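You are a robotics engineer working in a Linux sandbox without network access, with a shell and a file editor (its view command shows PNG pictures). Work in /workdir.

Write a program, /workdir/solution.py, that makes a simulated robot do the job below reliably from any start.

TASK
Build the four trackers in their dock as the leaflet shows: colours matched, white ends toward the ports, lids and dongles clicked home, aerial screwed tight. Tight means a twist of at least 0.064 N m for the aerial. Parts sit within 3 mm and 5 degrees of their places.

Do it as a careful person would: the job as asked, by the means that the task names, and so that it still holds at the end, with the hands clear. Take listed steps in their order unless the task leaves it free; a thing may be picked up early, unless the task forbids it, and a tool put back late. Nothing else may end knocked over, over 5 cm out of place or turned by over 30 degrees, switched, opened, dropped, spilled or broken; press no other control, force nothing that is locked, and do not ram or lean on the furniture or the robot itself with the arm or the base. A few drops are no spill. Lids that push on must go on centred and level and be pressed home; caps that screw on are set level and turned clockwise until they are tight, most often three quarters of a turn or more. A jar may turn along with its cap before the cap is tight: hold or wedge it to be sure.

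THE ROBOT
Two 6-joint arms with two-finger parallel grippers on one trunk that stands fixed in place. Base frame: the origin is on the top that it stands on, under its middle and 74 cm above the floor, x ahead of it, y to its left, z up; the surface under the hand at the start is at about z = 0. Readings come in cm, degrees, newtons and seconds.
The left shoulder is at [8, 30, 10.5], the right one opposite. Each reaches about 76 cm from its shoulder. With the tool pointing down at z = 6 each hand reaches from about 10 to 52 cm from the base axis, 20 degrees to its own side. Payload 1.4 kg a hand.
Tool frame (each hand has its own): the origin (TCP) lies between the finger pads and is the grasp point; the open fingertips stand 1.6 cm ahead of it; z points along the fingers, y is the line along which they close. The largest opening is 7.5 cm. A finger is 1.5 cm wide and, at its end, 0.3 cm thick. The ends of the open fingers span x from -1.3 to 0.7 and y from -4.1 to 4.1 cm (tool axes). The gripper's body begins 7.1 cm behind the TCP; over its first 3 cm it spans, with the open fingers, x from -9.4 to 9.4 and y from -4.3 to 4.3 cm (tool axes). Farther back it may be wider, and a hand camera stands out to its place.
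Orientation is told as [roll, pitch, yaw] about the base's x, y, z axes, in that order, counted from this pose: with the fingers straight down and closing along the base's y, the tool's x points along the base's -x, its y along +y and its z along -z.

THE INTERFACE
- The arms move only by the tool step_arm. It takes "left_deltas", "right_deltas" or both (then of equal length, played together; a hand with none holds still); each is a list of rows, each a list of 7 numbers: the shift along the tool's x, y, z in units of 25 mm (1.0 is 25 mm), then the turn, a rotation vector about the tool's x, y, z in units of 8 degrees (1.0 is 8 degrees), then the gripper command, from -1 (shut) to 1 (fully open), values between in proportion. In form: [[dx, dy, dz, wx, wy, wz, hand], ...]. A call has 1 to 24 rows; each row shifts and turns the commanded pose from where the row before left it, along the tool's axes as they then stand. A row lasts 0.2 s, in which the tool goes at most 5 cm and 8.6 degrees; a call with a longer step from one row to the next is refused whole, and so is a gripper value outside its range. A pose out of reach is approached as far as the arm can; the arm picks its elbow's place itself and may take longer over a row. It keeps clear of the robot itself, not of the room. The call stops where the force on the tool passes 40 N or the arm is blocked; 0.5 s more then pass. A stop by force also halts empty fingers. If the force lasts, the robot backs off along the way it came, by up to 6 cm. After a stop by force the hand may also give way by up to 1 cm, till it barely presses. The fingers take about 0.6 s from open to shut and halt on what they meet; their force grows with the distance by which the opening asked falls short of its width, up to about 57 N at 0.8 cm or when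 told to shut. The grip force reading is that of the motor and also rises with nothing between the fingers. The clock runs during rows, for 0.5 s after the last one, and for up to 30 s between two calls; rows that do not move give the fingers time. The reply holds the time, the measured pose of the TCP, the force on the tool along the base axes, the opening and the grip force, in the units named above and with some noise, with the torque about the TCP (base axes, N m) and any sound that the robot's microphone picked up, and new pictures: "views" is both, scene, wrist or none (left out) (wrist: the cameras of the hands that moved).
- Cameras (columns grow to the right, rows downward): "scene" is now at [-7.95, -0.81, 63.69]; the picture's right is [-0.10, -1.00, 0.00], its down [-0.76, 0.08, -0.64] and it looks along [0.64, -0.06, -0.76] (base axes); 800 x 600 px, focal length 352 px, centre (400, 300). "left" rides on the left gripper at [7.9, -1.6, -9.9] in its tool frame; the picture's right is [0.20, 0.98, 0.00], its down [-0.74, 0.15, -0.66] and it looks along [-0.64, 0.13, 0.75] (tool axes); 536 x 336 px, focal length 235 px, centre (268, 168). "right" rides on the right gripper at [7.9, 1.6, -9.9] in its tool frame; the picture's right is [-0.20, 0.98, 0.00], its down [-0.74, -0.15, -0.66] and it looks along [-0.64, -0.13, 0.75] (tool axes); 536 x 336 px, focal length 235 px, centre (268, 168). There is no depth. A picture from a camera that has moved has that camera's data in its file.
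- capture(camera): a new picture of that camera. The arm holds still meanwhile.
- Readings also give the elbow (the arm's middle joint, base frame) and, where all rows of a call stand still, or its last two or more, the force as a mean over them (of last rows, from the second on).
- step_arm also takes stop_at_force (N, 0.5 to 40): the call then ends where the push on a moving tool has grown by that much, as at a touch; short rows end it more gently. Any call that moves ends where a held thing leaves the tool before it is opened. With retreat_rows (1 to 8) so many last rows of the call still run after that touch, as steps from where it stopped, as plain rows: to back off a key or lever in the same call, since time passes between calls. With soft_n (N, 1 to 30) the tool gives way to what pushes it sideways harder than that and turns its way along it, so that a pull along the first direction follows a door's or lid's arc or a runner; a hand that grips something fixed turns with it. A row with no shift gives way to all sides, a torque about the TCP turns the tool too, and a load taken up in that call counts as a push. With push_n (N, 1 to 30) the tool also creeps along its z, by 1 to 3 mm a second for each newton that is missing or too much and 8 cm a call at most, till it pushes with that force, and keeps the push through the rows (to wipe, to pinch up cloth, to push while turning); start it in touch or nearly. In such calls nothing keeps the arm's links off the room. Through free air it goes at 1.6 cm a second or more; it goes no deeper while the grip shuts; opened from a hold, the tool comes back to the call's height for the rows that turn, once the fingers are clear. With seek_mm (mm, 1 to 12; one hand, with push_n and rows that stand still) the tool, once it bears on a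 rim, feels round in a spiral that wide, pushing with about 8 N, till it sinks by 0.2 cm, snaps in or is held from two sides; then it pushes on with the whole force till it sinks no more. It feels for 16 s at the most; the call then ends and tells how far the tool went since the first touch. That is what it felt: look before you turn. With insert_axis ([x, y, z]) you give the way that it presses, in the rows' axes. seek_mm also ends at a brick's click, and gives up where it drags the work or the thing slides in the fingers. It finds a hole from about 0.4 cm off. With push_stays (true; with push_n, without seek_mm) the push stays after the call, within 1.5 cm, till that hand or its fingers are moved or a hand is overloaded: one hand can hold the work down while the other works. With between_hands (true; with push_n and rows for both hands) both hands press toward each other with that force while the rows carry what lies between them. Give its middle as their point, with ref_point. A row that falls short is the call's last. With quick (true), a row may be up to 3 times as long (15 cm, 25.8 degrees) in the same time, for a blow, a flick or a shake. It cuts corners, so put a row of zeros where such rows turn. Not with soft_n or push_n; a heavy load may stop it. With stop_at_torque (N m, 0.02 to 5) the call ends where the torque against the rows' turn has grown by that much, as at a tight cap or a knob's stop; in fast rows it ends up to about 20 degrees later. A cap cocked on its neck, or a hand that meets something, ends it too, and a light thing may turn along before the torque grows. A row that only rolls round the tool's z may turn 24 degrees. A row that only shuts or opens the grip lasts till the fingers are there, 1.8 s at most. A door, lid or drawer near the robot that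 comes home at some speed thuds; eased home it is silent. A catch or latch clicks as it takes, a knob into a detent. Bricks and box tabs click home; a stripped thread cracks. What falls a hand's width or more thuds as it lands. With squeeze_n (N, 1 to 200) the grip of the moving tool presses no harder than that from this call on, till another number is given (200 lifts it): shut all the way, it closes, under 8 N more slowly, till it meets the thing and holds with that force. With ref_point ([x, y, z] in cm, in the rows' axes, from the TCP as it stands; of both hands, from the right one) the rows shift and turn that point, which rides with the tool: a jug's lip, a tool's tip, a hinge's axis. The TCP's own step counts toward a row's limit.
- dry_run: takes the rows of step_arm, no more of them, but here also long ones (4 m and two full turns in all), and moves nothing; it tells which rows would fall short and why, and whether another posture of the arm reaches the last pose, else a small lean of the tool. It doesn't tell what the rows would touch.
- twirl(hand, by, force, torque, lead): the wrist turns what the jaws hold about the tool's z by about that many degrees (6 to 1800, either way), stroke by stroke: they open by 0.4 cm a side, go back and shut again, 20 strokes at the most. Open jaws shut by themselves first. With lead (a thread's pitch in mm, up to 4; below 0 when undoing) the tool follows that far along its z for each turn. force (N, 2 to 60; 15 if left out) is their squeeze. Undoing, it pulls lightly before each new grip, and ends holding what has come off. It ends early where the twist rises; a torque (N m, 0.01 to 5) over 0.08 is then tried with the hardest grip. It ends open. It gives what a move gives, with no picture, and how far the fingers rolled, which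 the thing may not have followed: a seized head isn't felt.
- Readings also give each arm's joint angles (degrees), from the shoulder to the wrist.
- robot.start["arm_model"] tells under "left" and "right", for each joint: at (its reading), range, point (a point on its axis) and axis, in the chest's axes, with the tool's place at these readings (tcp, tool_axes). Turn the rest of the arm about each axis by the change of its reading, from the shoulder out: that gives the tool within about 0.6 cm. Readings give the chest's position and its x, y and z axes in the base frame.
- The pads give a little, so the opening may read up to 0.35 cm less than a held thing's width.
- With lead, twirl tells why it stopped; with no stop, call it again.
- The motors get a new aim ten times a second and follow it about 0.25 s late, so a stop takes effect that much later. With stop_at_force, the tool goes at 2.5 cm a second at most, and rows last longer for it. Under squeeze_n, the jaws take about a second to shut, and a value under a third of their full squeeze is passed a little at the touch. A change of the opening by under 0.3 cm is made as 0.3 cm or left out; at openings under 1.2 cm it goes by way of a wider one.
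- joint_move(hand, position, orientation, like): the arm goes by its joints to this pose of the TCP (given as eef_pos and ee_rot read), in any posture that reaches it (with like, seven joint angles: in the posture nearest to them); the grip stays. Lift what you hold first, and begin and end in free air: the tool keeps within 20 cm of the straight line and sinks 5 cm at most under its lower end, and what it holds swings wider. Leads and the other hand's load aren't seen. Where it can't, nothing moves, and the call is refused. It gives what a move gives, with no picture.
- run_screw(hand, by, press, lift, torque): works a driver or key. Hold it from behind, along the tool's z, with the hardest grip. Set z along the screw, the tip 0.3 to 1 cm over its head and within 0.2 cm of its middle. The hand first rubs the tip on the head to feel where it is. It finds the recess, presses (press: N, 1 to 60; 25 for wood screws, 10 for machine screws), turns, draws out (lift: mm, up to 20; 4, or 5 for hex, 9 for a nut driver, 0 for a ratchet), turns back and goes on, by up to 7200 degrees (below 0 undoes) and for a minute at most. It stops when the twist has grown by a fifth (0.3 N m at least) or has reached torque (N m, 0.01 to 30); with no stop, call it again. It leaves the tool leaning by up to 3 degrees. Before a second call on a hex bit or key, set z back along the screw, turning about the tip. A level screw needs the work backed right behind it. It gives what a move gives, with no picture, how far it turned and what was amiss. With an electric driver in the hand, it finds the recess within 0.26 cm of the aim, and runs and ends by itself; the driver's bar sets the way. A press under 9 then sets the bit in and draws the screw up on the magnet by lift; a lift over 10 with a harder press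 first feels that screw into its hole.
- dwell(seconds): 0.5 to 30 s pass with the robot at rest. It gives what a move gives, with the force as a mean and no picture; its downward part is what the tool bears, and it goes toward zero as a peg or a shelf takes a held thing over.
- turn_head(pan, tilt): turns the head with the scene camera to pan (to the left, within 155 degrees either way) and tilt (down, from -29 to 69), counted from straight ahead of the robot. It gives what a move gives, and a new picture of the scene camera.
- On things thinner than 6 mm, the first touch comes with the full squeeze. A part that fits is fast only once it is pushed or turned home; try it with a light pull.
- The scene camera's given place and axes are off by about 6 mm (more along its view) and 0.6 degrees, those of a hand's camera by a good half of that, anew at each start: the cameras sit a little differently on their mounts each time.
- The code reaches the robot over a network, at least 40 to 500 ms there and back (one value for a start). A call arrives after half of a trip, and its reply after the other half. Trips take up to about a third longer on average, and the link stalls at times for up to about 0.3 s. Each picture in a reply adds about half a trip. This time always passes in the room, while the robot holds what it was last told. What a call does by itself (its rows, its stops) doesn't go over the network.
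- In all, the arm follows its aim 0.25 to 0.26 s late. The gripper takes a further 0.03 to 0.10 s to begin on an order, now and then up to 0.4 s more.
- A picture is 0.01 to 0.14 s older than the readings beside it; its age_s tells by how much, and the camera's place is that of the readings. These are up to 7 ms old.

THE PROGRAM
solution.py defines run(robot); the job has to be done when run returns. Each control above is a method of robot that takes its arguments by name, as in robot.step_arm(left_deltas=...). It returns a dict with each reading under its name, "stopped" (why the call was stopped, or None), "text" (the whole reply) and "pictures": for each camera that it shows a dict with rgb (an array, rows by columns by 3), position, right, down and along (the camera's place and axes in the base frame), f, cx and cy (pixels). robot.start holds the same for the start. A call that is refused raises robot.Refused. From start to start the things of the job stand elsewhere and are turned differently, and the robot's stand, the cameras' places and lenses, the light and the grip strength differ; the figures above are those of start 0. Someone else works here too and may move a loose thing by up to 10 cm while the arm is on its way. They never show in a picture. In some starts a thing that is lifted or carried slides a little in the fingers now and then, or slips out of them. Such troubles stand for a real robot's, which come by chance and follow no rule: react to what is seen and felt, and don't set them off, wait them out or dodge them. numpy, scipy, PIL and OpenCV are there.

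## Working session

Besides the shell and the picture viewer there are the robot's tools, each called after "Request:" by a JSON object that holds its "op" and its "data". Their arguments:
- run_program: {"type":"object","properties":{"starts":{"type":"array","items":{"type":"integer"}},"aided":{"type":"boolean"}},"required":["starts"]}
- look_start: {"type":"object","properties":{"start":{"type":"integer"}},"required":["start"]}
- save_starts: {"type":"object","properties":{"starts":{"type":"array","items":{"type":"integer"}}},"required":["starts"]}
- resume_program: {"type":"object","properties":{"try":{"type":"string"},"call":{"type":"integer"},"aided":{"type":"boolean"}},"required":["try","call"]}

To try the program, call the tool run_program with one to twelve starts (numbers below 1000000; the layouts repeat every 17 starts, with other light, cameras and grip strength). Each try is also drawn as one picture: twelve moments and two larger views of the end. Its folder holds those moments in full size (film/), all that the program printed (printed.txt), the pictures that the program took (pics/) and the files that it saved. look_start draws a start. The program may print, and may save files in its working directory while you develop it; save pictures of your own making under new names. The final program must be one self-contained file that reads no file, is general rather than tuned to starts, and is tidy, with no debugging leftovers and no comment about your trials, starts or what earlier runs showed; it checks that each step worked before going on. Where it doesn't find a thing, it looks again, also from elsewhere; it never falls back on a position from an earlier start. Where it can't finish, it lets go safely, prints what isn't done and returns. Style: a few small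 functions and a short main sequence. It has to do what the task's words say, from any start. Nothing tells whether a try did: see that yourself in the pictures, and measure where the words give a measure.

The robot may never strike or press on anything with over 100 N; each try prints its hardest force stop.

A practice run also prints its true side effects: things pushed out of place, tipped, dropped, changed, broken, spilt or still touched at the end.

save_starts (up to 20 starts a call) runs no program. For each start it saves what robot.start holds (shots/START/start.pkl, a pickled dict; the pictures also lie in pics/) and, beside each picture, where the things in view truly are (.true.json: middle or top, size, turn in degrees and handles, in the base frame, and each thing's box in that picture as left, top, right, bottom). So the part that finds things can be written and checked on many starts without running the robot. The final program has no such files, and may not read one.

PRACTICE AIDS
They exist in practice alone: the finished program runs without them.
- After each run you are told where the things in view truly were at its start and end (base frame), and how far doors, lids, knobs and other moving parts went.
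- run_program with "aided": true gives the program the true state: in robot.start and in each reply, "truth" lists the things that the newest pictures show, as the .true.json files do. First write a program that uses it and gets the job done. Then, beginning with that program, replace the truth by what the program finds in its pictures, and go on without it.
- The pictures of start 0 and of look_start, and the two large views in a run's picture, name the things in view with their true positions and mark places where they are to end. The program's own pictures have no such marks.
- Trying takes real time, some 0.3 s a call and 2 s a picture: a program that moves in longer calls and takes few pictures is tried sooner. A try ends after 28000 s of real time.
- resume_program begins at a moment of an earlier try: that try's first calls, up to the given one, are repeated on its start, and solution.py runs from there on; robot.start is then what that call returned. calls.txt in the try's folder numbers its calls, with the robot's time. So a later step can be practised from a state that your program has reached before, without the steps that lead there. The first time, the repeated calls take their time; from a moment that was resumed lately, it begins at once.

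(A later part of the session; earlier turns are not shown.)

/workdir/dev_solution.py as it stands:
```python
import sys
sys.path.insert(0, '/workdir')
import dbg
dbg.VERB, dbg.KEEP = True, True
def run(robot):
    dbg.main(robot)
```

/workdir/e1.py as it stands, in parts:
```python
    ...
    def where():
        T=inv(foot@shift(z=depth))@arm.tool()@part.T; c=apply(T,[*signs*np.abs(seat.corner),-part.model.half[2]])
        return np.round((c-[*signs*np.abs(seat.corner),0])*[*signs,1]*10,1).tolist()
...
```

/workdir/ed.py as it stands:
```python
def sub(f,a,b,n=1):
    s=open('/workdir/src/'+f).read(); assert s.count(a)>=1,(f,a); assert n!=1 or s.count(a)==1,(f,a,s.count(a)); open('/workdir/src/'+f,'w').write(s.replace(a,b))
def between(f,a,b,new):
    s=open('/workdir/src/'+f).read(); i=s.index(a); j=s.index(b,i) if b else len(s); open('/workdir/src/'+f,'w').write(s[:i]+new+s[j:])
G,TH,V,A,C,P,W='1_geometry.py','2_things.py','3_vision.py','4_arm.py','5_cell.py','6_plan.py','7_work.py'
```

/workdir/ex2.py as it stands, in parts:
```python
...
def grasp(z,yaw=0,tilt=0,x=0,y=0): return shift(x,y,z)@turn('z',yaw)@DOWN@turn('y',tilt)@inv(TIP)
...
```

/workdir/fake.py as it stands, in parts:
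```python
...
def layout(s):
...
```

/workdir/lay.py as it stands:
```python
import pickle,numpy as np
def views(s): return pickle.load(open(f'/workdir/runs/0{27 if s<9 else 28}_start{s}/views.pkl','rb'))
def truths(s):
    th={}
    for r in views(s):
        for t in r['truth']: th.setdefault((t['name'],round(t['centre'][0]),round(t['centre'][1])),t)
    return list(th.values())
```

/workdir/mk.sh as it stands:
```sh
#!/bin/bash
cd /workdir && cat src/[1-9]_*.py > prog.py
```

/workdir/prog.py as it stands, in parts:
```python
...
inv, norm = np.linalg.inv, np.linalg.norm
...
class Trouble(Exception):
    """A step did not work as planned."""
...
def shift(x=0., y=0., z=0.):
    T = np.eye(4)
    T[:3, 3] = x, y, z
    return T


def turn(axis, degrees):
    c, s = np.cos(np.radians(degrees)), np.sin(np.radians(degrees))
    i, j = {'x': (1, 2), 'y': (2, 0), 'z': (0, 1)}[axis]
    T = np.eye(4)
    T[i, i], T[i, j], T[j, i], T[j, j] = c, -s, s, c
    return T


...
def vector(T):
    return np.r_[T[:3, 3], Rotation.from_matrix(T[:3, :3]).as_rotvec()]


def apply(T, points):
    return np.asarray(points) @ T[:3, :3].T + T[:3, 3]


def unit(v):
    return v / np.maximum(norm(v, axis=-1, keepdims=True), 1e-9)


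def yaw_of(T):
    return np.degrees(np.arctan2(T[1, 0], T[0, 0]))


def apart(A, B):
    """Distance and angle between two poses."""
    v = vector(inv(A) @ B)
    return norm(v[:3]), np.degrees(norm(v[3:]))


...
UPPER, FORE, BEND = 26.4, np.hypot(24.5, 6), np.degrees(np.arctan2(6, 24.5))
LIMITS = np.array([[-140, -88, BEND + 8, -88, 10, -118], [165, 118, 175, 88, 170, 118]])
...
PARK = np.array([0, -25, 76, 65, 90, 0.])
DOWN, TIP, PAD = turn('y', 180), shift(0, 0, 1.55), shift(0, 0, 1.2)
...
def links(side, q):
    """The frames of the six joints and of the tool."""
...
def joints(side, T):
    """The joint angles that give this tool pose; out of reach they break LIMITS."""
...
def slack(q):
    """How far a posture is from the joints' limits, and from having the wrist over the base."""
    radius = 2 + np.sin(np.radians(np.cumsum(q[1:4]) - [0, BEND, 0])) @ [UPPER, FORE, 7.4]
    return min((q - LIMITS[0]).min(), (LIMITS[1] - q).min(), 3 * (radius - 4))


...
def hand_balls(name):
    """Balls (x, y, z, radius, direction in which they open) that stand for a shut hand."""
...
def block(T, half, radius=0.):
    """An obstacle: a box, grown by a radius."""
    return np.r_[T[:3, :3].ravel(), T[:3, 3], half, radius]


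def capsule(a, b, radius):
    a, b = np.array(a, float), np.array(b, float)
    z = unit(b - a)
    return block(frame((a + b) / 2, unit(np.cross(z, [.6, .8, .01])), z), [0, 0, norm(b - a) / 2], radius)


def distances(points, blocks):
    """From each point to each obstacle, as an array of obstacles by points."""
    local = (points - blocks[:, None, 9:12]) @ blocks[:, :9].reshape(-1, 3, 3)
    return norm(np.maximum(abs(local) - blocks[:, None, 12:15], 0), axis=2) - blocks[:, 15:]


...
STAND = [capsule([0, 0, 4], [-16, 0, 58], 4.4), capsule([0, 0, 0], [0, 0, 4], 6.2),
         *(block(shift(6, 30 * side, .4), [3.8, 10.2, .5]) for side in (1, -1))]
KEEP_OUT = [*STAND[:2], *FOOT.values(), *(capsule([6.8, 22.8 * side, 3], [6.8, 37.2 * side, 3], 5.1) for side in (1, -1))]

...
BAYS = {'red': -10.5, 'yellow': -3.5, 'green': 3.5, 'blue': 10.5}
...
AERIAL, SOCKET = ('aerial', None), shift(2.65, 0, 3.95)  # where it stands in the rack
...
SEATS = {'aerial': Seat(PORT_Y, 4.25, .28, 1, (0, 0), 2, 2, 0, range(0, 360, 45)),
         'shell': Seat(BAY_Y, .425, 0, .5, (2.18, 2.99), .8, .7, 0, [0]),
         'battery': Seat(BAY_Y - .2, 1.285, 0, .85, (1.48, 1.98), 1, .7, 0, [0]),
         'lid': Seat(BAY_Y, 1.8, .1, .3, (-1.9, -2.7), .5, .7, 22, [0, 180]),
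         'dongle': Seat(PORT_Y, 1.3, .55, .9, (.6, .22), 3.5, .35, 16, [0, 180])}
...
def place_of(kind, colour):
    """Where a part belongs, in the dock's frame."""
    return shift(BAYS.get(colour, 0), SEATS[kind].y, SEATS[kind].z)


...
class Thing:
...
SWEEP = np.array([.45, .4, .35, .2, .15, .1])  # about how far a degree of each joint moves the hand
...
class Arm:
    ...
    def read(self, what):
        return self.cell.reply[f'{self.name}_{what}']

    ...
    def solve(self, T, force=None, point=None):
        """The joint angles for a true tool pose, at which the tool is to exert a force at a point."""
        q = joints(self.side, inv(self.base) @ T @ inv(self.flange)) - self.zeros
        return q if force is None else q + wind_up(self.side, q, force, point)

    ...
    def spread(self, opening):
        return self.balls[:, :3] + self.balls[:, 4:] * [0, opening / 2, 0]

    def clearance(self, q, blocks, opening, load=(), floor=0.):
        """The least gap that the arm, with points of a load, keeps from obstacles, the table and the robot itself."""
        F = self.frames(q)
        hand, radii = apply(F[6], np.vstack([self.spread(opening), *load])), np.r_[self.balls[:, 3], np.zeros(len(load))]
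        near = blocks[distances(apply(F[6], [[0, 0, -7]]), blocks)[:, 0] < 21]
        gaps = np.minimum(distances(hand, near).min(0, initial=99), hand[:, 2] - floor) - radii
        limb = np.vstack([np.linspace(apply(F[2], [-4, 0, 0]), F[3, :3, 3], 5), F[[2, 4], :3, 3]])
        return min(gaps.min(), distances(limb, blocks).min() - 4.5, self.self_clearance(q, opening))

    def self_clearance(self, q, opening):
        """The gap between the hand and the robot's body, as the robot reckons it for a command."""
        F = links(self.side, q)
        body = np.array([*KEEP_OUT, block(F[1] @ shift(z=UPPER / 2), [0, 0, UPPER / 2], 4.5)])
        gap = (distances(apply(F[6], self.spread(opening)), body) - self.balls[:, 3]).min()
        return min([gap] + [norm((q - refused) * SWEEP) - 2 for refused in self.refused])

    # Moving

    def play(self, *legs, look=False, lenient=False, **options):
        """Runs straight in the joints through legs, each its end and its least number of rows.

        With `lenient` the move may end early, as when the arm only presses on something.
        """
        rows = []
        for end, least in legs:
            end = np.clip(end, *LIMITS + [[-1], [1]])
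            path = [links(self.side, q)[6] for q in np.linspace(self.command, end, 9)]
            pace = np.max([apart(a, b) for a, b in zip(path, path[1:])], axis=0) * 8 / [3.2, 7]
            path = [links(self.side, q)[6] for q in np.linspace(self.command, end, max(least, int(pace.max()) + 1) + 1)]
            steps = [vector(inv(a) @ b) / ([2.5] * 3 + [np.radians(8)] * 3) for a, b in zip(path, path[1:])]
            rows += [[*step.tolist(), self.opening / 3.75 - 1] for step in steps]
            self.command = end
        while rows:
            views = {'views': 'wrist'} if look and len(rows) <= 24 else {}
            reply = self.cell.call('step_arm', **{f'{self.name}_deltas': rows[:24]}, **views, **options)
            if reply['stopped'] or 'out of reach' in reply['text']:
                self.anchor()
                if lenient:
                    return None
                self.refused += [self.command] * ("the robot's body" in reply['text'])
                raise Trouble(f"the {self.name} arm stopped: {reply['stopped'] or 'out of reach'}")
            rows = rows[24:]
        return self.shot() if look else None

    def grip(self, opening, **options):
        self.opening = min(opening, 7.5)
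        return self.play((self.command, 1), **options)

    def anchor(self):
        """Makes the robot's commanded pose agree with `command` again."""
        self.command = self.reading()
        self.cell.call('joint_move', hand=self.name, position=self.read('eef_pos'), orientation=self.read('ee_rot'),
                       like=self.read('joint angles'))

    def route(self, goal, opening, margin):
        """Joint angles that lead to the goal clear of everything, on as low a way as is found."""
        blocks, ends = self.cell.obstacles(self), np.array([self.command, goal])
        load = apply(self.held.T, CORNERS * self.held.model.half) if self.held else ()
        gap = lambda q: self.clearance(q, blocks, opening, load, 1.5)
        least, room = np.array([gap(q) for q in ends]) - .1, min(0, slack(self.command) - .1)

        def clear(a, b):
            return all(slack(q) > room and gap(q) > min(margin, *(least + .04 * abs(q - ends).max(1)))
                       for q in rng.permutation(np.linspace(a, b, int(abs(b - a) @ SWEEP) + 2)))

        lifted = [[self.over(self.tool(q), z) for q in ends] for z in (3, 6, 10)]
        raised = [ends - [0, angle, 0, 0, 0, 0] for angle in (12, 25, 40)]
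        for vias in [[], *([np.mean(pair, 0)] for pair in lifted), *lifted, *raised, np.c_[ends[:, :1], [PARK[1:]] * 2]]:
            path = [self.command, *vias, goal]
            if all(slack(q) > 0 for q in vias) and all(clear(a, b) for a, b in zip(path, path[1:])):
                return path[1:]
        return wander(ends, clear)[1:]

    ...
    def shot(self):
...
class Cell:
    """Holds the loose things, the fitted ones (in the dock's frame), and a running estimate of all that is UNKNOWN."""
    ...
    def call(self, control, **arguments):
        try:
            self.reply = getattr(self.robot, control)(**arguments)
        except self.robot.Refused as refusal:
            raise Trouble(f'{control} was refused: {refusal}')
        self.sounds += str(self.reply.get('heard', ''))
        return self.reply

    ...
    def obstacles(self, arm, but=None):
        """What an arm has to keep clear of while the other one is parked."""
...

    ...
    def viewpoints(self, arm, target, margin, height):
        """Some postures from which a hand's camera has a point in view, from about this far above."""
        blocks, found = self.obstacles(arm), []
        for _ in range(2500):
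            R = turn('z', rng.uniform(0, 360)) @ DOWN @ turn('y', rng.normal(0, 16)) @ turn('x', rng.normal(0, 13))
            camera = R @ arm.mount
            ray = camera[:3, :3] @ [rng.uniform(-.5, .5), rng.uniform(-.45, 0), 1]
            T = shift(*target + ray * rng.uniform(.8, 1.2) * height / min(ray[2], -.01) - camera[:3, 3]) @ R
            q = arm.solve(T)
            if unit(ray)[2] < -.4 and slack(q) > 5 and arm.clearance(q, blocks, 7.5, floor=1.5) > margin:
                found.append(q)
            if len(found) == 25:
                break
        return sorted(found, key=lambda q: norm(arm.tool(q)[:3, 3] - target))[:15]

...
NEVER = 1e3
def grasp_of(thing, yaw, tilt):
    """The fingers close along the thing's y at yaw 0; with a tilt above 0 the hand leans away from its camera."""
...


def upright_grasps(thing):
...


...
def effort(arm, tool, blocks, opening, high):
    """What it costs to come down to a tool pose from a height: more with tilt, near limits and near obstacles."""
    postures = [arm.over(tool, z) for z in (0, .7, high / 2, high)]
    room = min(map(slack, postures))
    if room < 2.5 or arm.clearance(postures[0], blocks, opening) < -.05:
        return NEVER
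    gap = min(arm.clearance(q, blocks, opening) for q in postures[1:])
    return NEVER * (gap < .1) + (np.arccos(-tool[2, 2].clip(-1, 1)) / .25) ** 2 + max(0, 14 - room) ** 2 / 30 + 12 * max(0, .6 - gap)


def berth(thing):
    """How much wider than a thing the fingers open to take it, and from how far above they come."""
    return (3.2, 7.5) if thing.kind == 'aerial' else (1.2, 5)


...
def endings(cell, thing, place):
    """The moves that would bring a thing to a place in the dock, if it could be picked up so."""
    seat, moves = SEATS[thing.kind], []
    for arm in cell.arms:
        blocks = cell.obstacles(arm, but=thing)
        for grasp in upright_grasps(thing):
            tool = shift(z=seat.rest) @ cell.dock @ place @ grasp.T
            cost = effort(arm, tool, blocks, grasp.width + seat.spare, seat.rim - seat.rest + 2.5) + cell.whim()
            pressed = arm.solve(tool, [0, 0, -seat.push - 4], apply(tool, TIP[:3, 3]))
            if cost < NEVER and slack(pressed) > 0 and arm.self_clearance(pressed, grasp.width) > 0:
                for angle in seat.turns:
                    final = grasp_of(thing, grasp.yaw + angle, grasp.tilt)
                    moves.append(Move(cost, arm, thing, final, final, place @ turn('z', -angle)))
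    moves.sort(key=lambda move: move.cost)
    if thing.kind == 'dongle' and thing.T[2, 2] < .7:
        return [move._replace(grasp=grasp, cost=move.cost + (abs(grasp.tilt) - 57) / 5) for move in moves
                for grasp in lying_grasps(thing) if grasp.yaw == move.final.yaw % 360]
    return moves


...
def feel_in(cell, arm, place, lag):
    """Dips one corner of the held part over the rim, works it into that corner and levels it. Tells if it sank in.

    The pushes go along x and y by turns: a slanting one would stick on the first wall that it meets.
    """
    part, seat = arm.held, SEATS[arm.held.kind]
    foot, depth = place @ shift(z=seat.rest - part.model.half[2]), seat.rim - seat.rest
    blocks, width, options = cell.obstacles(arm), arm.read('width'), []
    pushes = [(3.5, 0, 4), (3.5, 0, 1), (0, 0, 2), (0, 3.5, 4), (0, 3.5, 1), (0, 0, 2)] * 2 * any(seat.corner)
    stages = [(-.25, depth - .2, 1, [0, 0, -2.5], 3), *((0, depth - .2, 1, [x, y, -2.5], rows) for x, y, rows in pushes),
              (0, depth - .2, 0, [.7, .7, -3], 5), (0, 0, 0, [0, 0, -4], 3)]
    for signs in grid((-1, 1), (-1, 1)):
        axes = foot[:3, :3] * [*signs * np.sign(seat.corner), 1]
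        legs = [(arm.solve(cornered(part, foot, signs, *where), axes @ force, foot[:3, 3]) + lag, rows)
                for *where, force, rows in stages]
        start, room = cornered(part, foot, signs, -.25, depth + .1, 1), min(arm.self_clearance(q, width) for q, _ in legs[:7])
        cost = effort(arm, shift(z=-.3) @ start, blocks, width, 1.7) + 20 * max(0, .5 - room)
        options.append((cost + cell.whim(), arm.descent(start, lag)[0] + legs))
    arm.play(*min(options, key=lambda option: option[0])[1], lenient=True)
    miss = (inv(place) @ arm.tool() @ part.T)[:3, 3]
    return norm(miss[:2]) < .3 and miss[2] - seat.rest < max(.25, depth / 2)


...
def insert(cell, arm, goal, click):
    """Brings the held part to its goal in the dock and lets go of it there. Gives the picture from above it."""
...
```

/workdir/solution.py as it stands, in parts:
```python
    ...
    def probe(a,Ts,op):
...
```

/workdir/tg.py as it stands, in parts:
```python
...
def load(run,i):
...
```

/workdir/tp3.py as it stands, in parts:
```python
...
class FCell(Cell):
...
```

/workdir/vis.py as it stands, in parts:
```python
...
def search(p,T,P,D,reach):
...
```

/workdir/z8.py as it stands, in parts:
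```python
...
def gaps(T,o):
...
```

```bash
cd /workdir; export OMP_NUM_THREADS=1; cat > z9.py <<'E'
import pickle,re
from prog import *
from scipy.optimize import minimize,least_squares
np.set_printoptions(precision=2,suppress=True,linewidth=200)
P=pickle.load(open('runs/041_start4/probe.pkl','rb'))
B=hand_balls('left'); n=len(B)
D=[]
for o,Ts,t in P:
    m=re.search(r"row (\d+): the arm would meet",t)
    if m and int(m.group(1))>1:
        i=int(m.group(1))-1; T=Ts[i].copy(); T[:3,3]=(Ts[i][:3,3]+Ts[i-1][:3,3])/2; D.append((1,o,T))
    elif 'every row' in t: D.append((0,o,Ts[-1]))
M=np.diag([1,-1,1,1.])
for o,T in pickle.load(open('runs/042_start4/probe.pkl','rb')): D.append((1,o,M@T@M))
hit=np.array([d[0] for d in D])>0; O=np.array([d[1] for d in D]); TT=np.array([d[2] for d in D])
H=np.array([apply(T,B[:,:3]+B[:,4:]*[0,o/2,0]) for _,o,T in D]); Q=np.array([joints(1,T) for _,o,T in D]); F=np.array([links(1,q) for q in Q])
def seg(p,a,b):
    a=np.array(a,float);b=np.array(b,float)
    d=b-a; t=np.clip(((p-a)*d).sum(-1)/np.maximum((d*d).sum(-1),1e-9),0,1); return norm(p-a-t[...,None]*d,axis=-1)
def box(p,c,h): return norm(np.maximum(abs(p-c)-np.abs(h),0),axis=-1)
def allp(x):
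    r0,z1,ru,a,z0,rp,x0,hx,hz=x
    return np.array([seg(H,[6,30,0],[6,30,z1])-r0,seg(H,F[:,1,None,:3,3],F[:,2,None,:3,3])-ru,box(H,[x0,30,z0],[hx,a,hz])-rp,seg(H,[0,0,4],[-16,0,58])-4.7,seg(H,[0,0,0],[0,0,4])-6.5])-B[:,3]
parts=lambda x:allp(x).min(2)
def res(x):
    g=parts(x).min(0); return np.where(hit,g,np.minimum(g,0))
if __name__=='__main__':
  best=None
  for x0 in ([5,10,4,8,1,5,6,.5,.5],[5,10,4,10,3,1,6,3,3]):
    s=least_squares(res,x0,loss='soft_l1',f_scale=.3,max_nfev=30); r=res(s.x); print(s.x,s.cost,np.percentile(r[hit],[0,5,25,50,75,95,100]),np.sort(r[~hit])[:5],np.bincount(parts(s.x).argmin(0)[hit]))
    if best is None or s.cost<best.cost: best=s
  s=best; r=res(s.x); k=parts(s.x).argmin(0); A=allp(s.x)
  for j in range(5):
    for o in np.unique(O):
        m=hit&(k==j)&(O==o)
        if m.sum()>2: print(j,o,m.sum(),np.percentile(r[m],[0,10,50,90,100]))
  for i in np.argsort(-abs(r))[:14]: b=A[k[i],i].argmin(); print('%.1f'%r[i],k[i],hit[i],D[i][1],Q[i].round(),D[i][2][:3,3].round(1),B[b,:3],H[i,b])
E
python3 z9.py
```

```text
[5.06 9.52 3.46 8.52 4.09 2.74 6.2  1.11 0.  ] 38.179643565476475 [-1.83 -0.74 -0.24  0.02  0.25  0.85  2.59] [-1.26 -0.81 -0.69 -0.64 -0.53] [ 16 258 355   0   2]
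[    5.25     9.13     2.77    13.88 -1682.68    -0.23 -1578.68  1594.78  1688.9 ] 8.587761042989923 [-1.67 -0.27 -0.06  0.02  0.1   0.19  0.96] [-0.86 -0.2  -0.17 -0.13 -0.11] [ 22  47 560   1   1]
0 1.2 7 [-0.34 -0.31 -0.12  0.23  0.3 ]
0 2.5 4 [-0.06  0.02  0.21  0.29  0.31]
0 4.8 3 [-0.41 -0.37 -0.22  0.18  0.28]
0 7.2 8 [-0.22 -0.15  0.03  0.45  0.49]
1 1.2 25 [-0.89 -0.66 -0.33  0.6   0.83]
1 2.5 4 [-0.3  -0.12  0.49  0.78  0.81]
1 4.8 7 [-0.48 -0.46 -0.3   0.36  0.39]
1 7.2 11 [-0.45 -0.29  0.22  0.81  0.96]
2 1.2 308 [-1.12 -0.13  0.02  0.13  0.44]
2 2.5 33 [-0.44 -0.12  0.02  0.13  0.17]
2 4.8 155 [-0.5  -0.13  0.02  0.13  0.5 ]
2 7.2 64 [-1.16 -0.13  0.02  0.12  0.51]
-1.7 4 True 1.2 [ 96.  13. 121.  70. 109. -29.] [11.4 12.   4.6] [-9.4  -0.86 -7.2 ] [3.1  3.75 6.18]
-1.2 2 True 7.2 [ 35. -40. 155.  40.  69. -36.] [17.9 17.5  2.9] [  8.57  -1.79 -10.66] [13.03 29.65  7.33]
-1.1 2 True 1.2 [ 86. -40. 156.  45.  72. -45.] [ 4.8 15.1  1.6] [  8.57  -1.79 -10.66] [11.96 25.41  7.37]
-1.0 2 True 1.2 [ 55. -41. 156.  38.  99.  19.] [16.6 16.9  2.2] [  8.57  -1.79 -10.66] [ 5.2  22.55  7.49]
1.0 1 True 7.2 [ 16. -18. 139.  57.  90. -25.] [20.6 27.7  4. ] [  8.57  -1.79 -10.66] [12.7  32.14 14.41]
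-0.9 1 True 1.2 [ 66. -10. 133.  74.  92. -10.] [11.3 21.3  6.6] [  8.57  -1.79 -10.66] [ 8.58 25.88 19.39]
-0.9 0 False 7.2 [ 13. -50. 158.  54. 107.  45.] [17.5 29.1  1.6] [  1.    4.3 -10. ] [10.77 30.02 10.24]
0.8 1 True 1.2 [ 85. -13. 138.  53.  87. -18.] [ 7.8 13.7  2.9] [  8.57  -1.79 -10.66] [ 8.58 22.87 13.18]
0.8 1 True 1.2 [ 80.  -8. 136.  55.  89.  -7.] [ 9.1 14.4  2.5] [  8.57  -1.79 -10.66] [ 7.1  22.34 13.6 ]
0.8 1 True 7.2 [ 14.   2. 133.  60.  91.  -9.] [19.5 27.6  1.6] [  8.57  -1.79 -10.66] [14.08 28.37 14.26]
0.8 1 True 7.2 [-12. -15. 137.  53.  92.  -6.] [22.6 34.8  4. ] [  8.57  -1.79 -10.66] [13.3  31.4  13.65]
0.8 1 True 2.5 [ 11. -13. 135.  56.  97.  -1.] [22.2 29.   4.1] [  8.57  -1.79 -10.66] [13.03 27.81 14.31]
0.7 1 True 2.5 [-13.  -8. 136.  60.  87.   2.] [19.6 32.   3.1] [  8.57  -1.79 -10.66] [13.2  28.96 14.97]
-0.7 1 True 1.2 [ 84. -18. 134.  77.  86.   2.] [ 5.8 21.3  7.9] [  8.57  -1.79 -10.66] [ 3.8  26.93 20.32]
```

```bash
cd /workdir; export OMP_NUM_THREADS=1; cat > z2.py <<'E'
from z9 import *
low=H[np.arange(len(H)),H[:,:,2].argmin(1)]
tip=np.array([apply(T,[0,0,1.55]) for T in TT])
m=hit&(tip[:,1]>16.8)&(tip[:,0]<15)
o=np.argsort(tip[m,2])
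print(m.sum())
for t,l,q,op in list(zip(tip[m][o],low[m][o],Q[m][o],O[m][o]))[:30]: print(t,l,q.round(),op)
from fake import layout
for s in range(17):
    W,L,out=layout(s)
    ins=lambda p,g=0: -3.9-g<p[0]<15.9+g and abs(abs(p[1])-30)<13.65+g
    print(s,W[:2,3],round(yaw_of(W)),[(n[0],T[:2,3].round(1).tolist(),round(yaw_of(T))) for n,T in out if ins(T[:3,3],1)],[(k,c,(W@place_of(k,c))[:2,3].round(1).tolist()) for k in ('shell','dongle') for c in BAYS if ins((W@place_of(k,c))[:3,3],2.5)])
E
python3 z2.py
```

```text
426
[14.62 18.37  0.02] [13.79 18.94  0.11] [ 62. -16. 143.  51.  90. -26.] 1.2
[13.85 20.61  0.14] [12.66 24.26  0.08] [ 24. -22. 149.  56.  84.  50.] 7.2
[ 7.23 16.81  0.2 ] [ 7.82 16.03  0.12] [ 85.  -6. 138.  57.  85. -24.] 1.2
[11.53 18.3   0.2 ] [10.61 18.61  0.12] [ 98. -10. 145.  57. 103. -43.] 1.2
[14.16 18.52  0.21] [13.13 20.98 -0.  ] [ 56. -32. 151.  57.  78. -88.] 4.8
[ 2.4  17.52  0.3 ] [ 3.36 17.71  0.34] [ 87. -19. 146.  55.  86.  43.] 1.2
[10.4  18.52  0.37] [10.27 19.47  0.22] [ 15. -17. 154.  58.  69.  54.] 1.2
[ 9.29 17.17  0.39] [10.4  16.08  0.33] [ 44. -21. 149.  58.  81.  68.] 2.5
[14.67 23.63  0.41] [16.92 22.26 -0.01] [ 71.  -0. 141.  63. 101. -38.] 4.8
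[13.46 20.93  0.41] [12.58 21.44  0.39] [ 35. -37. 153.  58.  92.  58.] 1.2
[ 9.92 19.8   0.43] [10.3  18.9   0.41] [ 56. -19. 146.  60.  92.  44.] 1.2
[ 3.28 17.64  0.45] [ 2.42 17.22  0.29] [150. -15. 151.  58. 108. -58.] 1.2
[11.23 24.31  0.61] [11.99 24.91  0.45] [ 28.  -3. 142.  64.  84.   8.] 1.2
[13.17 21.69  0.62] [14.09 21.42  0.46] [ 60.   6. 133.  65.  94. -11.] 1.2
[14.21 21.58  0.63] [12.65 23.72  0.34] [  5. -29. 153.  59.  77.  53.] 4.8
[14.11 17.06  0.78] [13.54 16.26  0.79] [ 63.  -6. 135.  56.  93.  -7.] 1.2
[ 8.64 17.43  0.78] [ 9.59 17.23  0.81] [ 74. -10. 139.  58.  89.   6.] 1.2
[13.1  19.89  0.8 ] [15.58 18.95  0.6 ] [ 64. -13. 141.  59.  88. -35.] 4.8
[ 6.42 16.89  0.85] [ 7.67 17.82  0.81] [ 67. -11. 141.  58.  83.  34.] 2.5
[13.14 22.08  0.86] [11.72 24.32  0.62] [ -3.  -8. 148.  61.  71.  37.] 4.8
[14.63 20.87  0.89] [13.76 21.31  0.96] [ 70. -32. 151.  61.  92. -80.] 1.2
[14.54 22.83  0.91] [13.56 23.08  0.96] [ 23. -34. 151.  61.  92.  61.] 1.2
[ 5.07 17.11  0.92] [ 4.86 16.16  0.97] [ 81. -16. 142.  58.  89.  34.] 1.2
[ 6.52 17.05  0.93] [ 6.87 16.14  0.97] [ 66. -20. 145.  58.  86.  53.] 1.2
[14.22 23.01  0.94] [13.35 22.58  0.81] [ 70.  -3. 140.  63. 101. -25.] 1.2
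[ 9.16 17.21  0.96] [ 9.92 15.85  0.98] [ 87. -18. 143.  58.  88. -43.] 2.5
[ 8.09 17.16  0.97] [ 8.94 16.68  1.03] [ 58. -30. 150.  62.  88.  85.] 1.2
[11.37 23.36  0.98] [11.97 22.6   0.97] [ 29. -23. 148.  63.  87.  33.] 1.2
[13.18 18.93  1.02] [11.67 21.13  0.81] [ 47. -35. 150.  60.  70. -85.] 4.8
[ 9.2  18.06  1.02] [ 7.75 17.46  0.94] [ 76. -27. 147.  56.  97.  30.] 2.5
0 [ 28.6 -16.1] -172 [('lid', [14.7, -35.9], 6)] [('shell', 'blue', [17.9, -15.4])]
1 [22.2 -8.9] 170 [] []
2 [37.2 30.4] -93 [] []
3 [23.  -9.8] 50 [] [('shell', 'red', [17.9, -19.3]), ('dongle', 'red', [12.9, -15.0])]
4 [ 31.4 -15.8] -86 [('battery', [12.0, 17.0], -39), ('lid', [15.9, -22.8], 65), ('dongle', [16.4, -30.4], -165)] []
5 [ 37.5 -19.6] -77 [] []
6 [ 32.5 -21.6] -92 [] []
7 [ 31.2 -10.2] 137 [('shell', [13.5, -19.3], -139)] []
8 [ 31.3 -23.3] -91 [('battery', [15.4, -24.3], 138), ('dongle', [13.8, -43.9], -46)] []
9 [25.3 -9.5] -4 [] []
10 [ 35.5 -23.3] -91 [] []
11 [27.5 25. ] -5 [('battery', [14.4, 41.9], -33)] [('shell', 'red', [16.8, 23.7]), ('dongle', 'red', [17.4, 30.3])]
12 [ 31.1 -27. ] -174 [('lid', [14.7, -42.8], -163)] []
13 [ 17.9 -14.5] -180 [] [('dongle', 'green', [14.4, -18.9]), ('dongle', 'blue', [7.4, -18.9])]
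14 [ 39.  -14.9] -101 [('dongle', [14.3, -40.0], 106)] []
15 [ 22.5 -23.9] 107 [] [('dongle', 'green', [17.3, -21.8]), ('dongle', 'blue', [15.2, -15.1])]
16 [ 33. -20.] -90 [] []
```

```bash
cd /workdir; export OMP_NUM_THREADS=1; python3 - <<'E'
s=open('z9.py').read()
s=s.replace("def box(p,c,h): return norm(np.maximum(abs(p-c)-np.abs(h),0),axis=-1)","def box(p,c,h):\n    d=abs(p-c)-np.abs(h); return norm(np.maximum(d,0),axis=-1)+np.minimum(d.max(-1),0)")
s=s.replace("([5,10,4,8,1,5,6,.5,.5],[5,10,4,10,3,1,6,3,3])","([5,10,4,10,3,1,6,3,3],[5,10,3,10,3,.5,6,3.6,3.5])")
open('z9.py','w').write(s)
E
python3 z9.py
```

```text
[ 6.01  8.9   3.    8.74  4.27  2.47  6.19  1.23 -0.01] 32.80545631775744 [-1.76 -0.7  -0.24  0.    0.24  0.68  2.59] [-1.56 -0.43 -0.41 -0.37 -0.35] [186  98 345   0   2]
[ 5.84  9.4   2.95 12.46  3.33 -1.9   6.24  5.13  4.63] 35.16826454863523 [-1.67 -0.67 -0.27  0.01  0.28  0.76  2.59] [-1.5  -0.44 -0.32 -0.29 -0.26] [193  85 351   0   2]
0 1.2 82 [-1.01 -0.58 -0.02  0.48  0.86]
0 2.5 12 [-0.7  -0.62 -0.25  0.24  0.28]
0 4.8 42 [-1.03 -0.51  0.32  0.81  1.06]
0 7.2 50 [-1.47 -0.7   0.12  0.82  1.11]
1 1.2 56 [-1.13 -0.83 -0.02  0.44  0.83]
1 2.5 10 [-0.53 -0.25  0.25  0.57  0.59]
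1 4.8 19 [-0.72 -0.57  0.2   0.42  0.59]
1 7.2 13 [-0.68 -0.48  0.06  0.54  0.75]
2 1.2 202 [-1.76 -0.39  0.01  0.34  0.69]
2 2.5 19 [-0.52 -0.43 -0.01  0.27  0.51]
2 4.8 104 [-0.76 -0.42  0.03  0.37  0.95]
2 7.2 20 [-0.35 -0.1   0.09  0.58  0.64]
2.6 4 True 1.2 [ 94.   3. 136.  66. 127. -53.] [17.7 15.3  6.6] [ -9.4   4.3 -10. ] [6.98 5.69 7.31]
-1.8 2 True 1.2 [ 55. -41. 156.  38.  99.  19.] [16.6 16.9  2.2] [  8.57  -1.79 -10.66] [ 5.2  22.55  7.49]
-1.7 4 True 1.2 [ 96.  13. 121.  70. 109. -29.] [11.4 12.   4.6] [-9.4  -0.86 -7.2 ] [3.1  3.75 6.18]
-1.6 0 False 7.2 [ 13. -50. 158.  54. 107.  45.] [17.5 29.1  1.6] [  1.    4.3 -10. ] [10.77 30.02 10.24]
-1.5 0 True 7.2 [ 35. -40. 155.  40.  69. -36.] [17.9 17.5  2.9] [  8.57  -1.79 -10.66] [13.03 29.65  7.33]
-1.1 1 True 1.2 [ 66. -10. 133.  74.  92. -10.] [11.3 21.3  6.6] [  8.57  -1.79 -10.66] [ 8.58 25.88 19.39]
1.1 0 True 7.2 [ -8. -33. 139.  77.  83. -94.] [17.6 34.   7.4] [-3.61 -1.27 -3.1 ] [13.07 30.51 11.08]
1.1 0 True 7.2 [ 42. -32. 140.  69.  78. -61.] [15.4 22.2  6.4] [ 0.34 -1.94 -4.9 ] [10.57 24.67 11.42]
1.1 0 True 4.8 [ 23. -30. 139.  72.  85.  25.] [13.  23.4  7.1] [ 0.41  1.27 -3.1 ] [12.72 27.2  10.02]
-1.0 0 True 4.8 [ 71. -35. 146.  58.  88.  15.] [ 8.5 17.7  4.6] [  8.57  -1.79 -10.66] [ 1.93 25.87 13.63]
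-1.0 0 True 1.2 [ 57. -32. 150.  63.  89. -40.] [13.  24.   2.9] [ 1.  -4.3 -7.2] [ 8.97 25.54 10.14]
1.0 0 True 7.2 [ 36. -23. 141.  71. 109.  87.] [16.6 23.9  4.4] [ 0.3   2.28 -5.8 ] [11.47 25.33 10.7 ]
-1.0 0 True 1.2 [ 86. -40. 156.  45.  72. -45.] [ 4.8 15.1  1.6] [  8.57  -1.79 -10.66] [11.96 25.41  7.37]
-1.0 0 True 1.2 [ 31. -38. 151.  63.  88.  19.] [12.3 24.   3.2] [  8.57  -1.79 -10.66] [ 2.96 24.71 13.33]
```

```bash
cd /workdir; cat > solution.py <<'E'
import sys,pickle,re
sys.path.insert(0, '/workdir')
from prog import *
def run(robot):
    c=Cell(robot); out=[]; r=np.random.default_rng(1)
    for a in c.arms: a.play((np.r_[a.command[0], PARK[1], a.command[2:]], 2), (PARK, 2))
    def probe(a,Ts,op):
        path=[links(a.side,a.command)[6]]+Ts
        rows=[[*(vector(inv(x)@y)/([2.5]*3+[np.radians(8)]*3)).tolist(),op/3.75-1] for x,y in zip(path,path[1:])]
        try: t=robot.dry_run(**{a.name+'_deltas':rows})['text']
        except robot.Refused as e: t='REF '+str(e)
        m=re.search(r"row (\d+): the arm would meet",t)
        return int(m.group(1))-1 if m else (-1 if 'every row' in t else -2)
    D=shift(17.9,-14.5,2.5)@turn('z',180); place=place_of('dongle','blue'); th=Thing(('dongle','blue'),D@place); f=open('o.txt','w')
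    for a,q0 in zip(c.arms,([70,20,90,50,90,0.],[50,-10,115,65,90,0.])):
      a.play((np.array(q0),5)); a.grip(1.5); a.anchor()
      for g in upright_grasps(th)+[grasp_of(th,y,t) for y in(0,90,180,270) for t in(-45,45)]:
        tool=shift(z=.55)@th.T@g.T; q=a.solve(tool); res=[]
        if slack(q)<2: continue
        for F in (0,8,16):
            T=links(a.side,a.solve(tool,[0,0,-F],apply(tool,TIP[:3,3])))[6]; ds=np.linspace(2.6,-2,24)
            i=probe(a,[shift(y=d)@T for d in ds],1.5); res.append('%5.1f'%(-ds[i]) if i>=0 else ' free' if i==-1 else '  ???')
        print(a.name,g.yaw,g.tilt,q.round(),*res,(T@TIP)[:3,3].round(1),file=f)
      if a.side>0: a.play((PARK,5))
E
```

```text
(no output)
```

Request:
{"op": "run_program", "data": {"starts": [4], "aided": true}}

```text
start 4: the program ran to its end; ended at 31 s after 117 calls; force stops 0; side effects: none; picture: runs/043_start4/film.png
truly, at the start (base frame, cm): charging dock middle [31.4, -15.8, 1.8], turned -86.0 degrees; red tracker shell middle [45.7, -11.1, 1.0], turned 82.0 degrees; battery middle [48.7, 25.9, 0.8], turned 35.0 degrees; yellow tracker shell middle [14.9, -3.0, 1.0], turned 108.0 degrees; battery middle [12.0, 17.0, 0.8], turned -39.0 degrees; green tracker shell middle [12.8, -13.1, 1.0], turned 34.0 degrees; battery middle [44.7, -2.4, 0.8], turned -36.0 degrees; blue tracker shell middle [46.1, 6.9, 1.0], turned -33.0 degrees; battery middle [30.0, 13.8, 0.8], turned -119.0 degrees; tracker lid middle [15.9, -22.8, 0.7], turned 65.0 degrees; red dongle middle [22.9, -52.0, 0.6], turned 24.0 degrees; tracker lid middle [27.2, -41.1, 0.7], turned 38.0 degrees; yellow dongle middle [28.6, -53.7, 0.6], turned 95.0 degrees; tracker lid middle [44.7, -32.7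, 0.7], turned 80.0 degrees; green dongle middle [16.4, -30.4, 0.6], turned -165.0 degrees; tracker lid middle [45.2, -43.6, 0.7], turned -177.0 degrees
truly, at the end (base frame, cm): charging dock middle [31.4, -15.8, 1.8], turned -86.0 degrees; red tracker shell middle [45.7, -11.1, 1.0], turned 82.0 degrees; battery middle [48.7, 25.9, 0.8], turned 35.0 degrees; yellow tracker shell middle [14.9, -3.0, 1.0], turned 108.0 degrees; battery middle [12.0, 17.0, 0.8], turned -39.0 degrees; green tracker shell middle [12.8, -13.1, 1.0], turned 34.0 degrees; battery middle [44.7, -2.4, 0.8], turned -36.0 degrees; blue tracker shell middle [46.1, 6.9, 1.0], turned -33.0 degrees; battery middle [30.0, 13.8, 0.8], turned -119.0 degrees; tracker lid middle [15.9, -22.8, 0.7], turned 65.0 degrees; red dongle middle [22.9, -52.0, 0.6], turned 24.0 degrees; tracker lid middle [27.2, -41.1, 0.7], turned 38.0 degrees; yellow dongle middle [28.6, -53.7, 0.6], turned 95.0 degrees; tracker lid middle [44.7, -32.7, 0.7], turned 80.0 degrees; green dongle middle [16.4, -30.4, 0.6], turned -165.0 degrees; blue dongle middle [46.3, -22.5, 0.6], turned 114.0 degrees
```

```bash
cd /workdir; cat runs/043_start4/o.txt
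```

```text
left 90 -16 [88. 46. 52. 66. 90. -2.]  -0.6  -0.8  -1.8 [  7.3 -15.6  -0. ]
left 90 -24 [88. 36. 71. 50. 89. -2.]  -0.4   0.6   0.4 [  7.3 -13.7  -0.6]
left 90 -31 [88. 28. 84. 36. 89. -2.]  -0.0   1.2   1.8 [  7.2 -12.2  -1.3]
left 90 -38 [88. 23. 95. 24. 89. -2.]  -0.0  free  free [  7.2 -10.8  -2.3]
left 90 -45 [ 88.  18. 106.  11.  89.  -1.]  -0.0  free  -1.0 [ 7.1 -9.7 -3.4]
right 0 0 [105. -37. 141.  75.  90. -75.]  -1.0  -1.6  -2.6 [  6.4 -20.1   4.1]
right 0 -8 [ 92. -38. 141.  77.  82. -88.]  -0.8  -1.8  -2.6 [  6.9 -20.3   4.2]
right 0 8 [116. -33. 142.  75.  97. -63.]  -1.0  -1.6  -2.0 [  5.8 -19.6   3.9]
right 0 -16 [  79.  -36.  140.   79.   74. -102.]  -0.8  -1.6  -2.2 [  7.4 -20.1   4.3]
right 0 16 [125. -27. 142.  75. 103. -54.]  -1.0  -1.2  -1.4 [  5.  -19.1   3.5]
right 0 -24 [  67.  -32.  139.   82.   68. -115.]  -0.8  -1.2  -1.6 [  8.1 -19.5   4.2]
right 0 24 [132. -20. 142.  75. 108. -45.]  -1.0  -1.0  -0.8 [  4.2 -18.6   2.9]
right 0 31 [137. -13. 141.  75. 111. -39.]  -1.0  -1.0  -0.0 [  3.5 -18.3   2.2]
right 0 38 [140.  -5. 140.  76. 113. -33.]  -2.6  -0.8   1.0 [  3.1 -18.    1.3]
right 180 0 [ 62. -34. 140.  73.  90.  62.]  -1.0  -1.4  -2.0 [  8.2 -19.9   4.2]
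right 180 -8 [ 74. -37. 141.  74.  98.  74.]  -1.0  -1.8  -2.6 [  7.5 -20.3   4.2]
right 180 8 [ 53. -28. 140.  73.  84.  53.]  -1.0  -1.0  -1.0 [  9.  -19.4   3.9]
right 180 -16 [ 87. -38. 141.  76. 106.  87.]  -1.0  -1.8  -2.6 [  7.1 -20.4   4.2]
right 180 16 [ 46. -22. 139.  74.  79.  45.]  -0.8  -0.4   0.4 [ 10.  -18.9   3.5]
right 180 -24 [100. -36. 141.  79. 114. 101.]  -1.0  -1.8  -2.6 [  6.6 -20.    4.2]
right 180 24 [ 41. -14. 138.  75.  75.  38.]  -0.8  -0.0  free [ 10.9 -18.4   2.8]
right 180 -31 [111. -31. 140.  83. 119. 114.]  -1.0  -1.4  -1.8 [  6.  -19.4   4. ]
right 180 31 [ 37.  -7. 137.  76.  72.  33.]  -0.8   0.2  free [ 11.6 -18.2   2. ]
right 180 38 [ 35.   0. 136.  77.  70.  29.]  -0.8   0.4  free [ 12.  -18.    1.2]
right 270 0 [ 85. -26. 136.  69.  90.  -5.]  -2.6  -2.6  -2.6 [  7.3 -18.4   4.3]
right 270 -8 [ 84. -35. 140.  67.  89.  -6.]  -2.6  -2.6  -2.6 [  7.2 -20.    4.3]
right 270 8 [ 86. -17. 133.  72.  91.  -4.]  -0.6  -0.4  -0.8 [  7.4 -16.9   4. ]
right 270 -16 [ 82. -45. 144.  66.  88.  -7.]  -2.6  -2.6  -2.6 [  7.1 -21.5   4. ]
right 270 16 [ 86.  -8. 129.  75.  91.  -4.]  -0.4   1.0   1.2 [  7.5 -15.5   3.3]
right 270 -24 [ 80. -56. 147.  65.  86.  -9.]  -2.6  -2.6  -2.6 [  6.8 -22.9   3.3]
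right 270 24 [ 86.   1. 126.  78.  91.  -3.]  -0.2   1.6  free [  7.5 -14.3   2.4]
right 270 -31 [ 76. -65. 150.  65.  83. -12.]  -2.6  -2.6  -2.6 [  6.5 -23.8   2.6]
right 270 31 [ 87.   8. 123.  80.  92.  -3.]  -0.0   2.0  -2.2 [  7.5 -13.6   1.4]
right 270 38 [ 87.  15. 120.  83.  92.  -2.]  -0.0  -2.6  -2.6 [  7.5 -13.1   0.3]
right 0 45 [143.   3. 140.  76. 115. -28.]  -2.6  -2.6  -2.6 [  2.8 -17.9   0.4]
right 180 45 [ 33.   8. 134.  78.  68.  24.]  -0.8   0.8  free [ 12.3 -17.9   0.2]
```

```bash
cd /workdir; export OMP_NUM_THREADS=1; cat > z1.py <<'E'
from ed import *
between(G,"KEEP_OUT =","\n\n",'''# What the robot itself keeps its hands out of, to within about half a centimetre.
KEEP_OUT = [*STAND[:2], *(capsule([6, 30 * side, 0], [6, 30 * side, 8.9], 6) for side in (1, -1)),
            *(block(shift(6.2, 30 * side, 4.3), [1.2, 8.7, 0], 2.5) for side in (1, -1))]''')
between(A,"        return min(gaps.min(), distances(limb","    # Moving",'''        return min(gaps.min(), distances(limb, blocks).min() - 4.5)

    def self_clearance(self, q, opening):
        """The gap between the hand and the robot's body, as the robot reckons it for a command."""
        F = links(self.side, q)
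        body = np.array([*KEEP_OUT, block(F[1] @ shift(z=UPPER / 2), [0, 0, UPPER / 2], 3.3)])
        gap = (distances(apply(F[6], self.spread(opening)), body) - self.balls[:, 3]).min()
        return min([gap] + [2 * norm((q - refused) * SWEEP) - 4 for refused in self.refused])

''')
sub(A,"from obstacles, the table and the robot itself.","from obstacles and the table.")
between(A,"    def play(","    def grip",'''    def play(self, *legs, look=False, lenient=False, **options):
        """Runs straight in the joints through legs, each its end and its least number of rows.

        With `lenient` the move may fall short or end early, as when the arm only presses on something.
        """
        way = [self.command]
        for end, least in legs:
            end = np.clip(end, *LIMITS + [[-1], [1]])
            path = [links(self.side, q)[6] for q in np.linspace(way[-1], end, 9)]
            pace = np.max([apart(a, b) for a, b in zip(path, path[1:])], axis=0) * 8 / [3.2, 7]
            way += list(np.linspace(way[-1], end, max(least, int(pace.max()) + 1) + 1)[1:])
        path, rest = [links(self.side, q)[6] for q in way[:25]], [(q, 1) for q in way[25:]]
        steps = [vector(inv(a) @ b) / ([2.5] * 3 + [np.radians(8)] * 3) for a, b in zip(path, path[1:])]
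        rows = {f'{self.name}_deltas': [[*step.tolist(), self.opening / 3.75 - 1] for step in steps]}
        reply = self.cell.call('step_arm', **rows, **({'views': 'wrist'} if look and not rest else {}), **options)
        self.command = aim = way[len(steps)]
        if reply['stopped'] or 'out of reach' in reply['text']:
            self.anchor()
            if not lenient and (reply['stopped'] or norm((aim - self.command) * SWEEP) > 1):
                self.refused += [aim] * ("the robot's body" in reply['text'])
                raise Trouble(f"the {self.name} arm stopped: {reply['stopped'] or 'out of reach'}")
            rest = [] if reply['stopped'] else rest or [(self.command, 1)] * look
        if rest:
            return self.play(*rest, look=look, lenient=lenient, **options)
        return self.shot() if look else None

''')
sub(A,"gap = lambda q: self.clearance(q, blocks, opening, load, 1.5)","gap = lambda q: min(self.clearance(q, blocks, opening, load, 1.5), self.self_clearance(q, opening) - .3)")
sub(C,"if unit(ray)[2] < -.4 and slack(q) > 5 and arm.clearance(q, blocks, 7.5, floor=1.5) > margin:\n                found.append(q)","if unit(ray)[2] < -.4 and slack(q) > 5 and arm.clearance(q, blocks, 7.5, floor=1.5) > margin:\n                found += [q] * bool(arm.self_clearance(q, 7.5) > 2.5)")
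between(P,"    gap = min(arm.clearance(q, blocks, opening) for q in postures[1:])","def berth",'''    gap = min(arm.clearance(q, blocks, opening) for q in postures[1:])
    own = min(arm.self_clearance(q, opening) for q in postures)
    tight = max(0, 14 - room) ** 2 / 30 + 12 * max(0, .6 - gap) + 10 * max(0, 1.3 - own) ** 2
    return NEVER * (gap < .1 or own < -.7) + (np.arccos(-tool[2, 2].clip(-1, 1)) / .25) ** 2 + tight


''')
sub(P,"arm.self_clearance(pressed, grasp.width) > 0:","arm.self_clearance(pressed, grasp.width) > .4:")
sub(W,"20 * max(0, .5 - room)","20 * max(0, .9 - room)")
E
python3 z1.py && ./mk.sh; cat > z2.py <<'E'
from tp3 import *
c=FCell(13)
for col in BAYS:
    c.fitted+= [Thing(('shell',col),place_of('shell',col)),Thing(('lid',None),place_of('lid',col))]
c.fitted.append(Thing(AERIAL,place_of('aerial',None)))
c.loose=[t for t in c.loose if t.kind in('dongle','rack')]
th=[t for t in c.loose if t.name==('dongle','blue')][0]; place=place_of('dongle','blue'); seat=SEATS['dongle']; print((c.dock@place)[:3,3])
for arm in c.arms:
    B=c.obstacles(arm,but=th)
    for g in upright_grasps(th):
        tool=shift(z=seat.rest)@c.dock@place@g.T; q=arm.solve(tool); p=arm.solve(tool,[0,0,-20],apply(tool,TIP[:3,3]))
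        if slack(q)>0 and arm.self_clearance(q,g.width+.35)>-1:
            print(arm.name,g.yaw,g.tilt,q.round(),'eff %.0f'%effort(arm,tool,B,g.width+seat.spare,2.85),'cl %.1f self %.1f'%(arm.clearance(q,B,g.width+.35),arm.self_clearance(q,g.width+.35)),'pressed slack %.0f %.1f'%(slack(p),arm.self_clearance(p,g.width)))
E
python3 z2.py; timeout 500 python3 tp3.py 13 3 4 8 15 | cut -c1-300
```

```text
[  7.4 -18.9   3.8]
left 90 -16 [88. 46. 52. 66. 90. -2.] eff 1000 cl -1.0 self -0.1 pressed slack 19 -2.3
left 90 -24 [88. 36. 71. 50. 89. -2.] eff 21 cl 0.6 self -0.0 pressed slack 31 -0.9
left 90 -31 [88. 28. 84. 36. 89. -2.] eff 21 cl 1.9 self 0.0 pressed slack 41 -1.9
left 90 -38 [88. 23. 95. 24. 89. -2.] eff 22 cl 0.7 self 0.1 pressed slack 50 -2.3
right 0 0 [105. -37. 141.  75.  90. -75.] eff 37 cl 2.6 self -0.6 pressed slack 14 -2.3
right 0 -8 [ 92. -38. 141.  77.  82. -88.] eff 38 cl 2.6 self -0.6 pressed slack 11 -2.5
right 0 8 [116. -33. 142.  75.  97. -63.] eff 39 cl 2.6 self -0.6 pressed slack 17 -2.0
right 0 -16 [  79.  -36.  140.   79.   74. -102.] eff 41 cl 2.0 self -0.6 pressed slack 10 -2.5
right 0 16 [125. -27. 142.  75. 103. -54.] eff 42 cl 2.6 self -0.7 pressed slack 21 -1.3
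right 0 -24 [  67.  -32.  139.   82.   68. -115.] eff 1000 cl 1.1 self -0.6 pressed slack 3 -1.7
right 0 24 [132. -20. 142.  75. 108. -45.] eff 1046 cl 2.6 self -0.7 pressed slack 24 -0.3
right 0 31 [137. -13. 141.  75. 111. -39.] eff 1050 cl 2.5 self -0.8 pressed slack 27 0.8
right 0 38 [140.  -5. 140.  76. 113. -33.] eff 1054 cl 2.4 self -0.8 pressed slack 25 1.8
right 180 0 [ 62. -34. 140.  73.  90.  62.] eff 36 cl 2.3 self -0.6 pressed slack 17 -2.0
right 180 -8 [ 74. -37. 141.  74.  98.  74.] eff 39 cl 2.6 self -0.6 pressed slack 14 -2.4
right 180 8 [ 53. -28. 140.  73.  84.  53.] eff 36 cl 1.2 self -0.6 pressed slack 20 -0.8
right 180 -16 [ 87. -38. 141.  76. 106.  87.] eff 43 cl 2.6 self -0.7 pressed slack 12 -2.5
right 180 16 [ 46. -22. 139.  74.  79.  45.] eff 39 cl 0.5 self -0.6 pressed slack 23 0.6
right 180 -24 [100. -36. 141.  79. 114. 101.] eff 1047 cl 2.6 self -0.7 pressed slack 10 -2.4
right 180 24 [ 41. -14. 138.  75.  75.  38.] eff 1000 cl -0.1 self -0.6 pressed slack 26 2.1
right 180 -31 [111. -31. 140.  83. 119. 114.] eff 1000 cl 2.6 self -0.8 pressed slack 4 -1.7
right 180 31 [ 37.  -7. 137.  76.  72.  33.] eff 1054 cl 0.1 self -0.7 pressed slack 28 3.2
right 180 38 [ 35.   0. 136.  77.  70.  29.] eff 1000 cl -0.9 self -0.7 pressed slack 30 4.3
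right 270 16 [ 86.  -8. 129.  75.  91.  -4.] eff 28 cl 2.0 self -0.3 pressed slack 26 1.0
right 270 24 [ 86.   1. 126.  78.  91.  -3.] eff 25 cl 1.6 self -0.1 pressed slack 27 -0.5
right 270 31 [ 87.   8. 123.  80.  92.  -3.] eff 25 cl 1.3 self 0.0 pressed slack 27 -2.3
right 270 38 [ 87.  15. 120.  83.  92.  -2.] eff 1000 cl 0.6 self 0.1 pressed slack 27 -3.3
13 9s r0(0) | l0(3) r-8(1) l-8(3) r0(0) | r0(0) r0(0) r-8(2) l8(5) | r0(0) r0(0) r0(0) r-16(4) | r-66>0(11)+r16(29) R-8(6)+r66>0(5) r78>0(9) r66>0(5) |
3 17s r-38(14) | l-16(5) ~R8(23)+r0(0) r-16(2) r0(0) | r0(0) r0(0) r-8(2) L8(5)+l0(0) | r0(0) r0(0) r-8(1) r-16(5) | r66>0(5) ~R-38(35)+r66>0(5) r-90>0(7) r66>0(5) |
4 9s r8(2) | r-24(6) r0(0) l8(1) r16(8) | r8(1) r-16(2) l-16(2) l0(4) | r0(0) r0(0) r0(0) r0(0) | R0(5)+r66>0(5) R16(11)+r78>0(6) r-78>0(6) r-78>-8(6) |
8 10s r0(0) | L0(0)+r0(0) r0(0) L-31(9)+r0(0) l0(4) | r0(0) r-8(1) r16(3) l-24(6) | r0(0) r0(0) r0(0) r8(1) | R0(6)+r66>0(5) r66>0(5) r-66>0(5) R-24(10)+r66>0(5) |
15 8s r0(0) | r0(0) r0(0) r0(0) l-8(1) | r-8(1) r-16(3) r-24(6) l0(2) | r0(0) r0(0) r0(0) r-16(3) | r66>16(8) R-16(8)+r-66>0(5) r-57>0(8) r66>0(5) |
```

```bash
cd /workdir; export OMP_NUM_THREADS=1; python3 - <<'E'
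from ed import *
sub(P,"[0, 0, -seat.push - 4]","[0, 0, -max(seat.push, 4)]")
E
./mk.sh; python3 z2.py | tail -5; cp dev_solution.py solution.py
```

```text
right 180 38 [ 35.   0. 136.  77.  70.  29.] eff 1000 cl -0.9 self -0.7 pressed slack 30 4.3
right 270 16 [ 86.  -8. 129.  75.  91.  -4.] eff 28 cl 2.0 self -0.3 pressed slack 26 1.0
right 270 24 [ 86.   1. 126.  78.  91.  -3.] eff 25 cl 1.6 self -0.1 pressed slack 27 -0.5
right 270 31 [ 87.   8. 123.  80.  92.  -3.] eff 25 cl 1.3 self 0.0 pressed slack 27 -2.3
right 270 38 [ 87.  15. 120.  83.  92.  -2.] eff 1000 cl 0.6 self 0.1 pressed slack 27 -3.3
```

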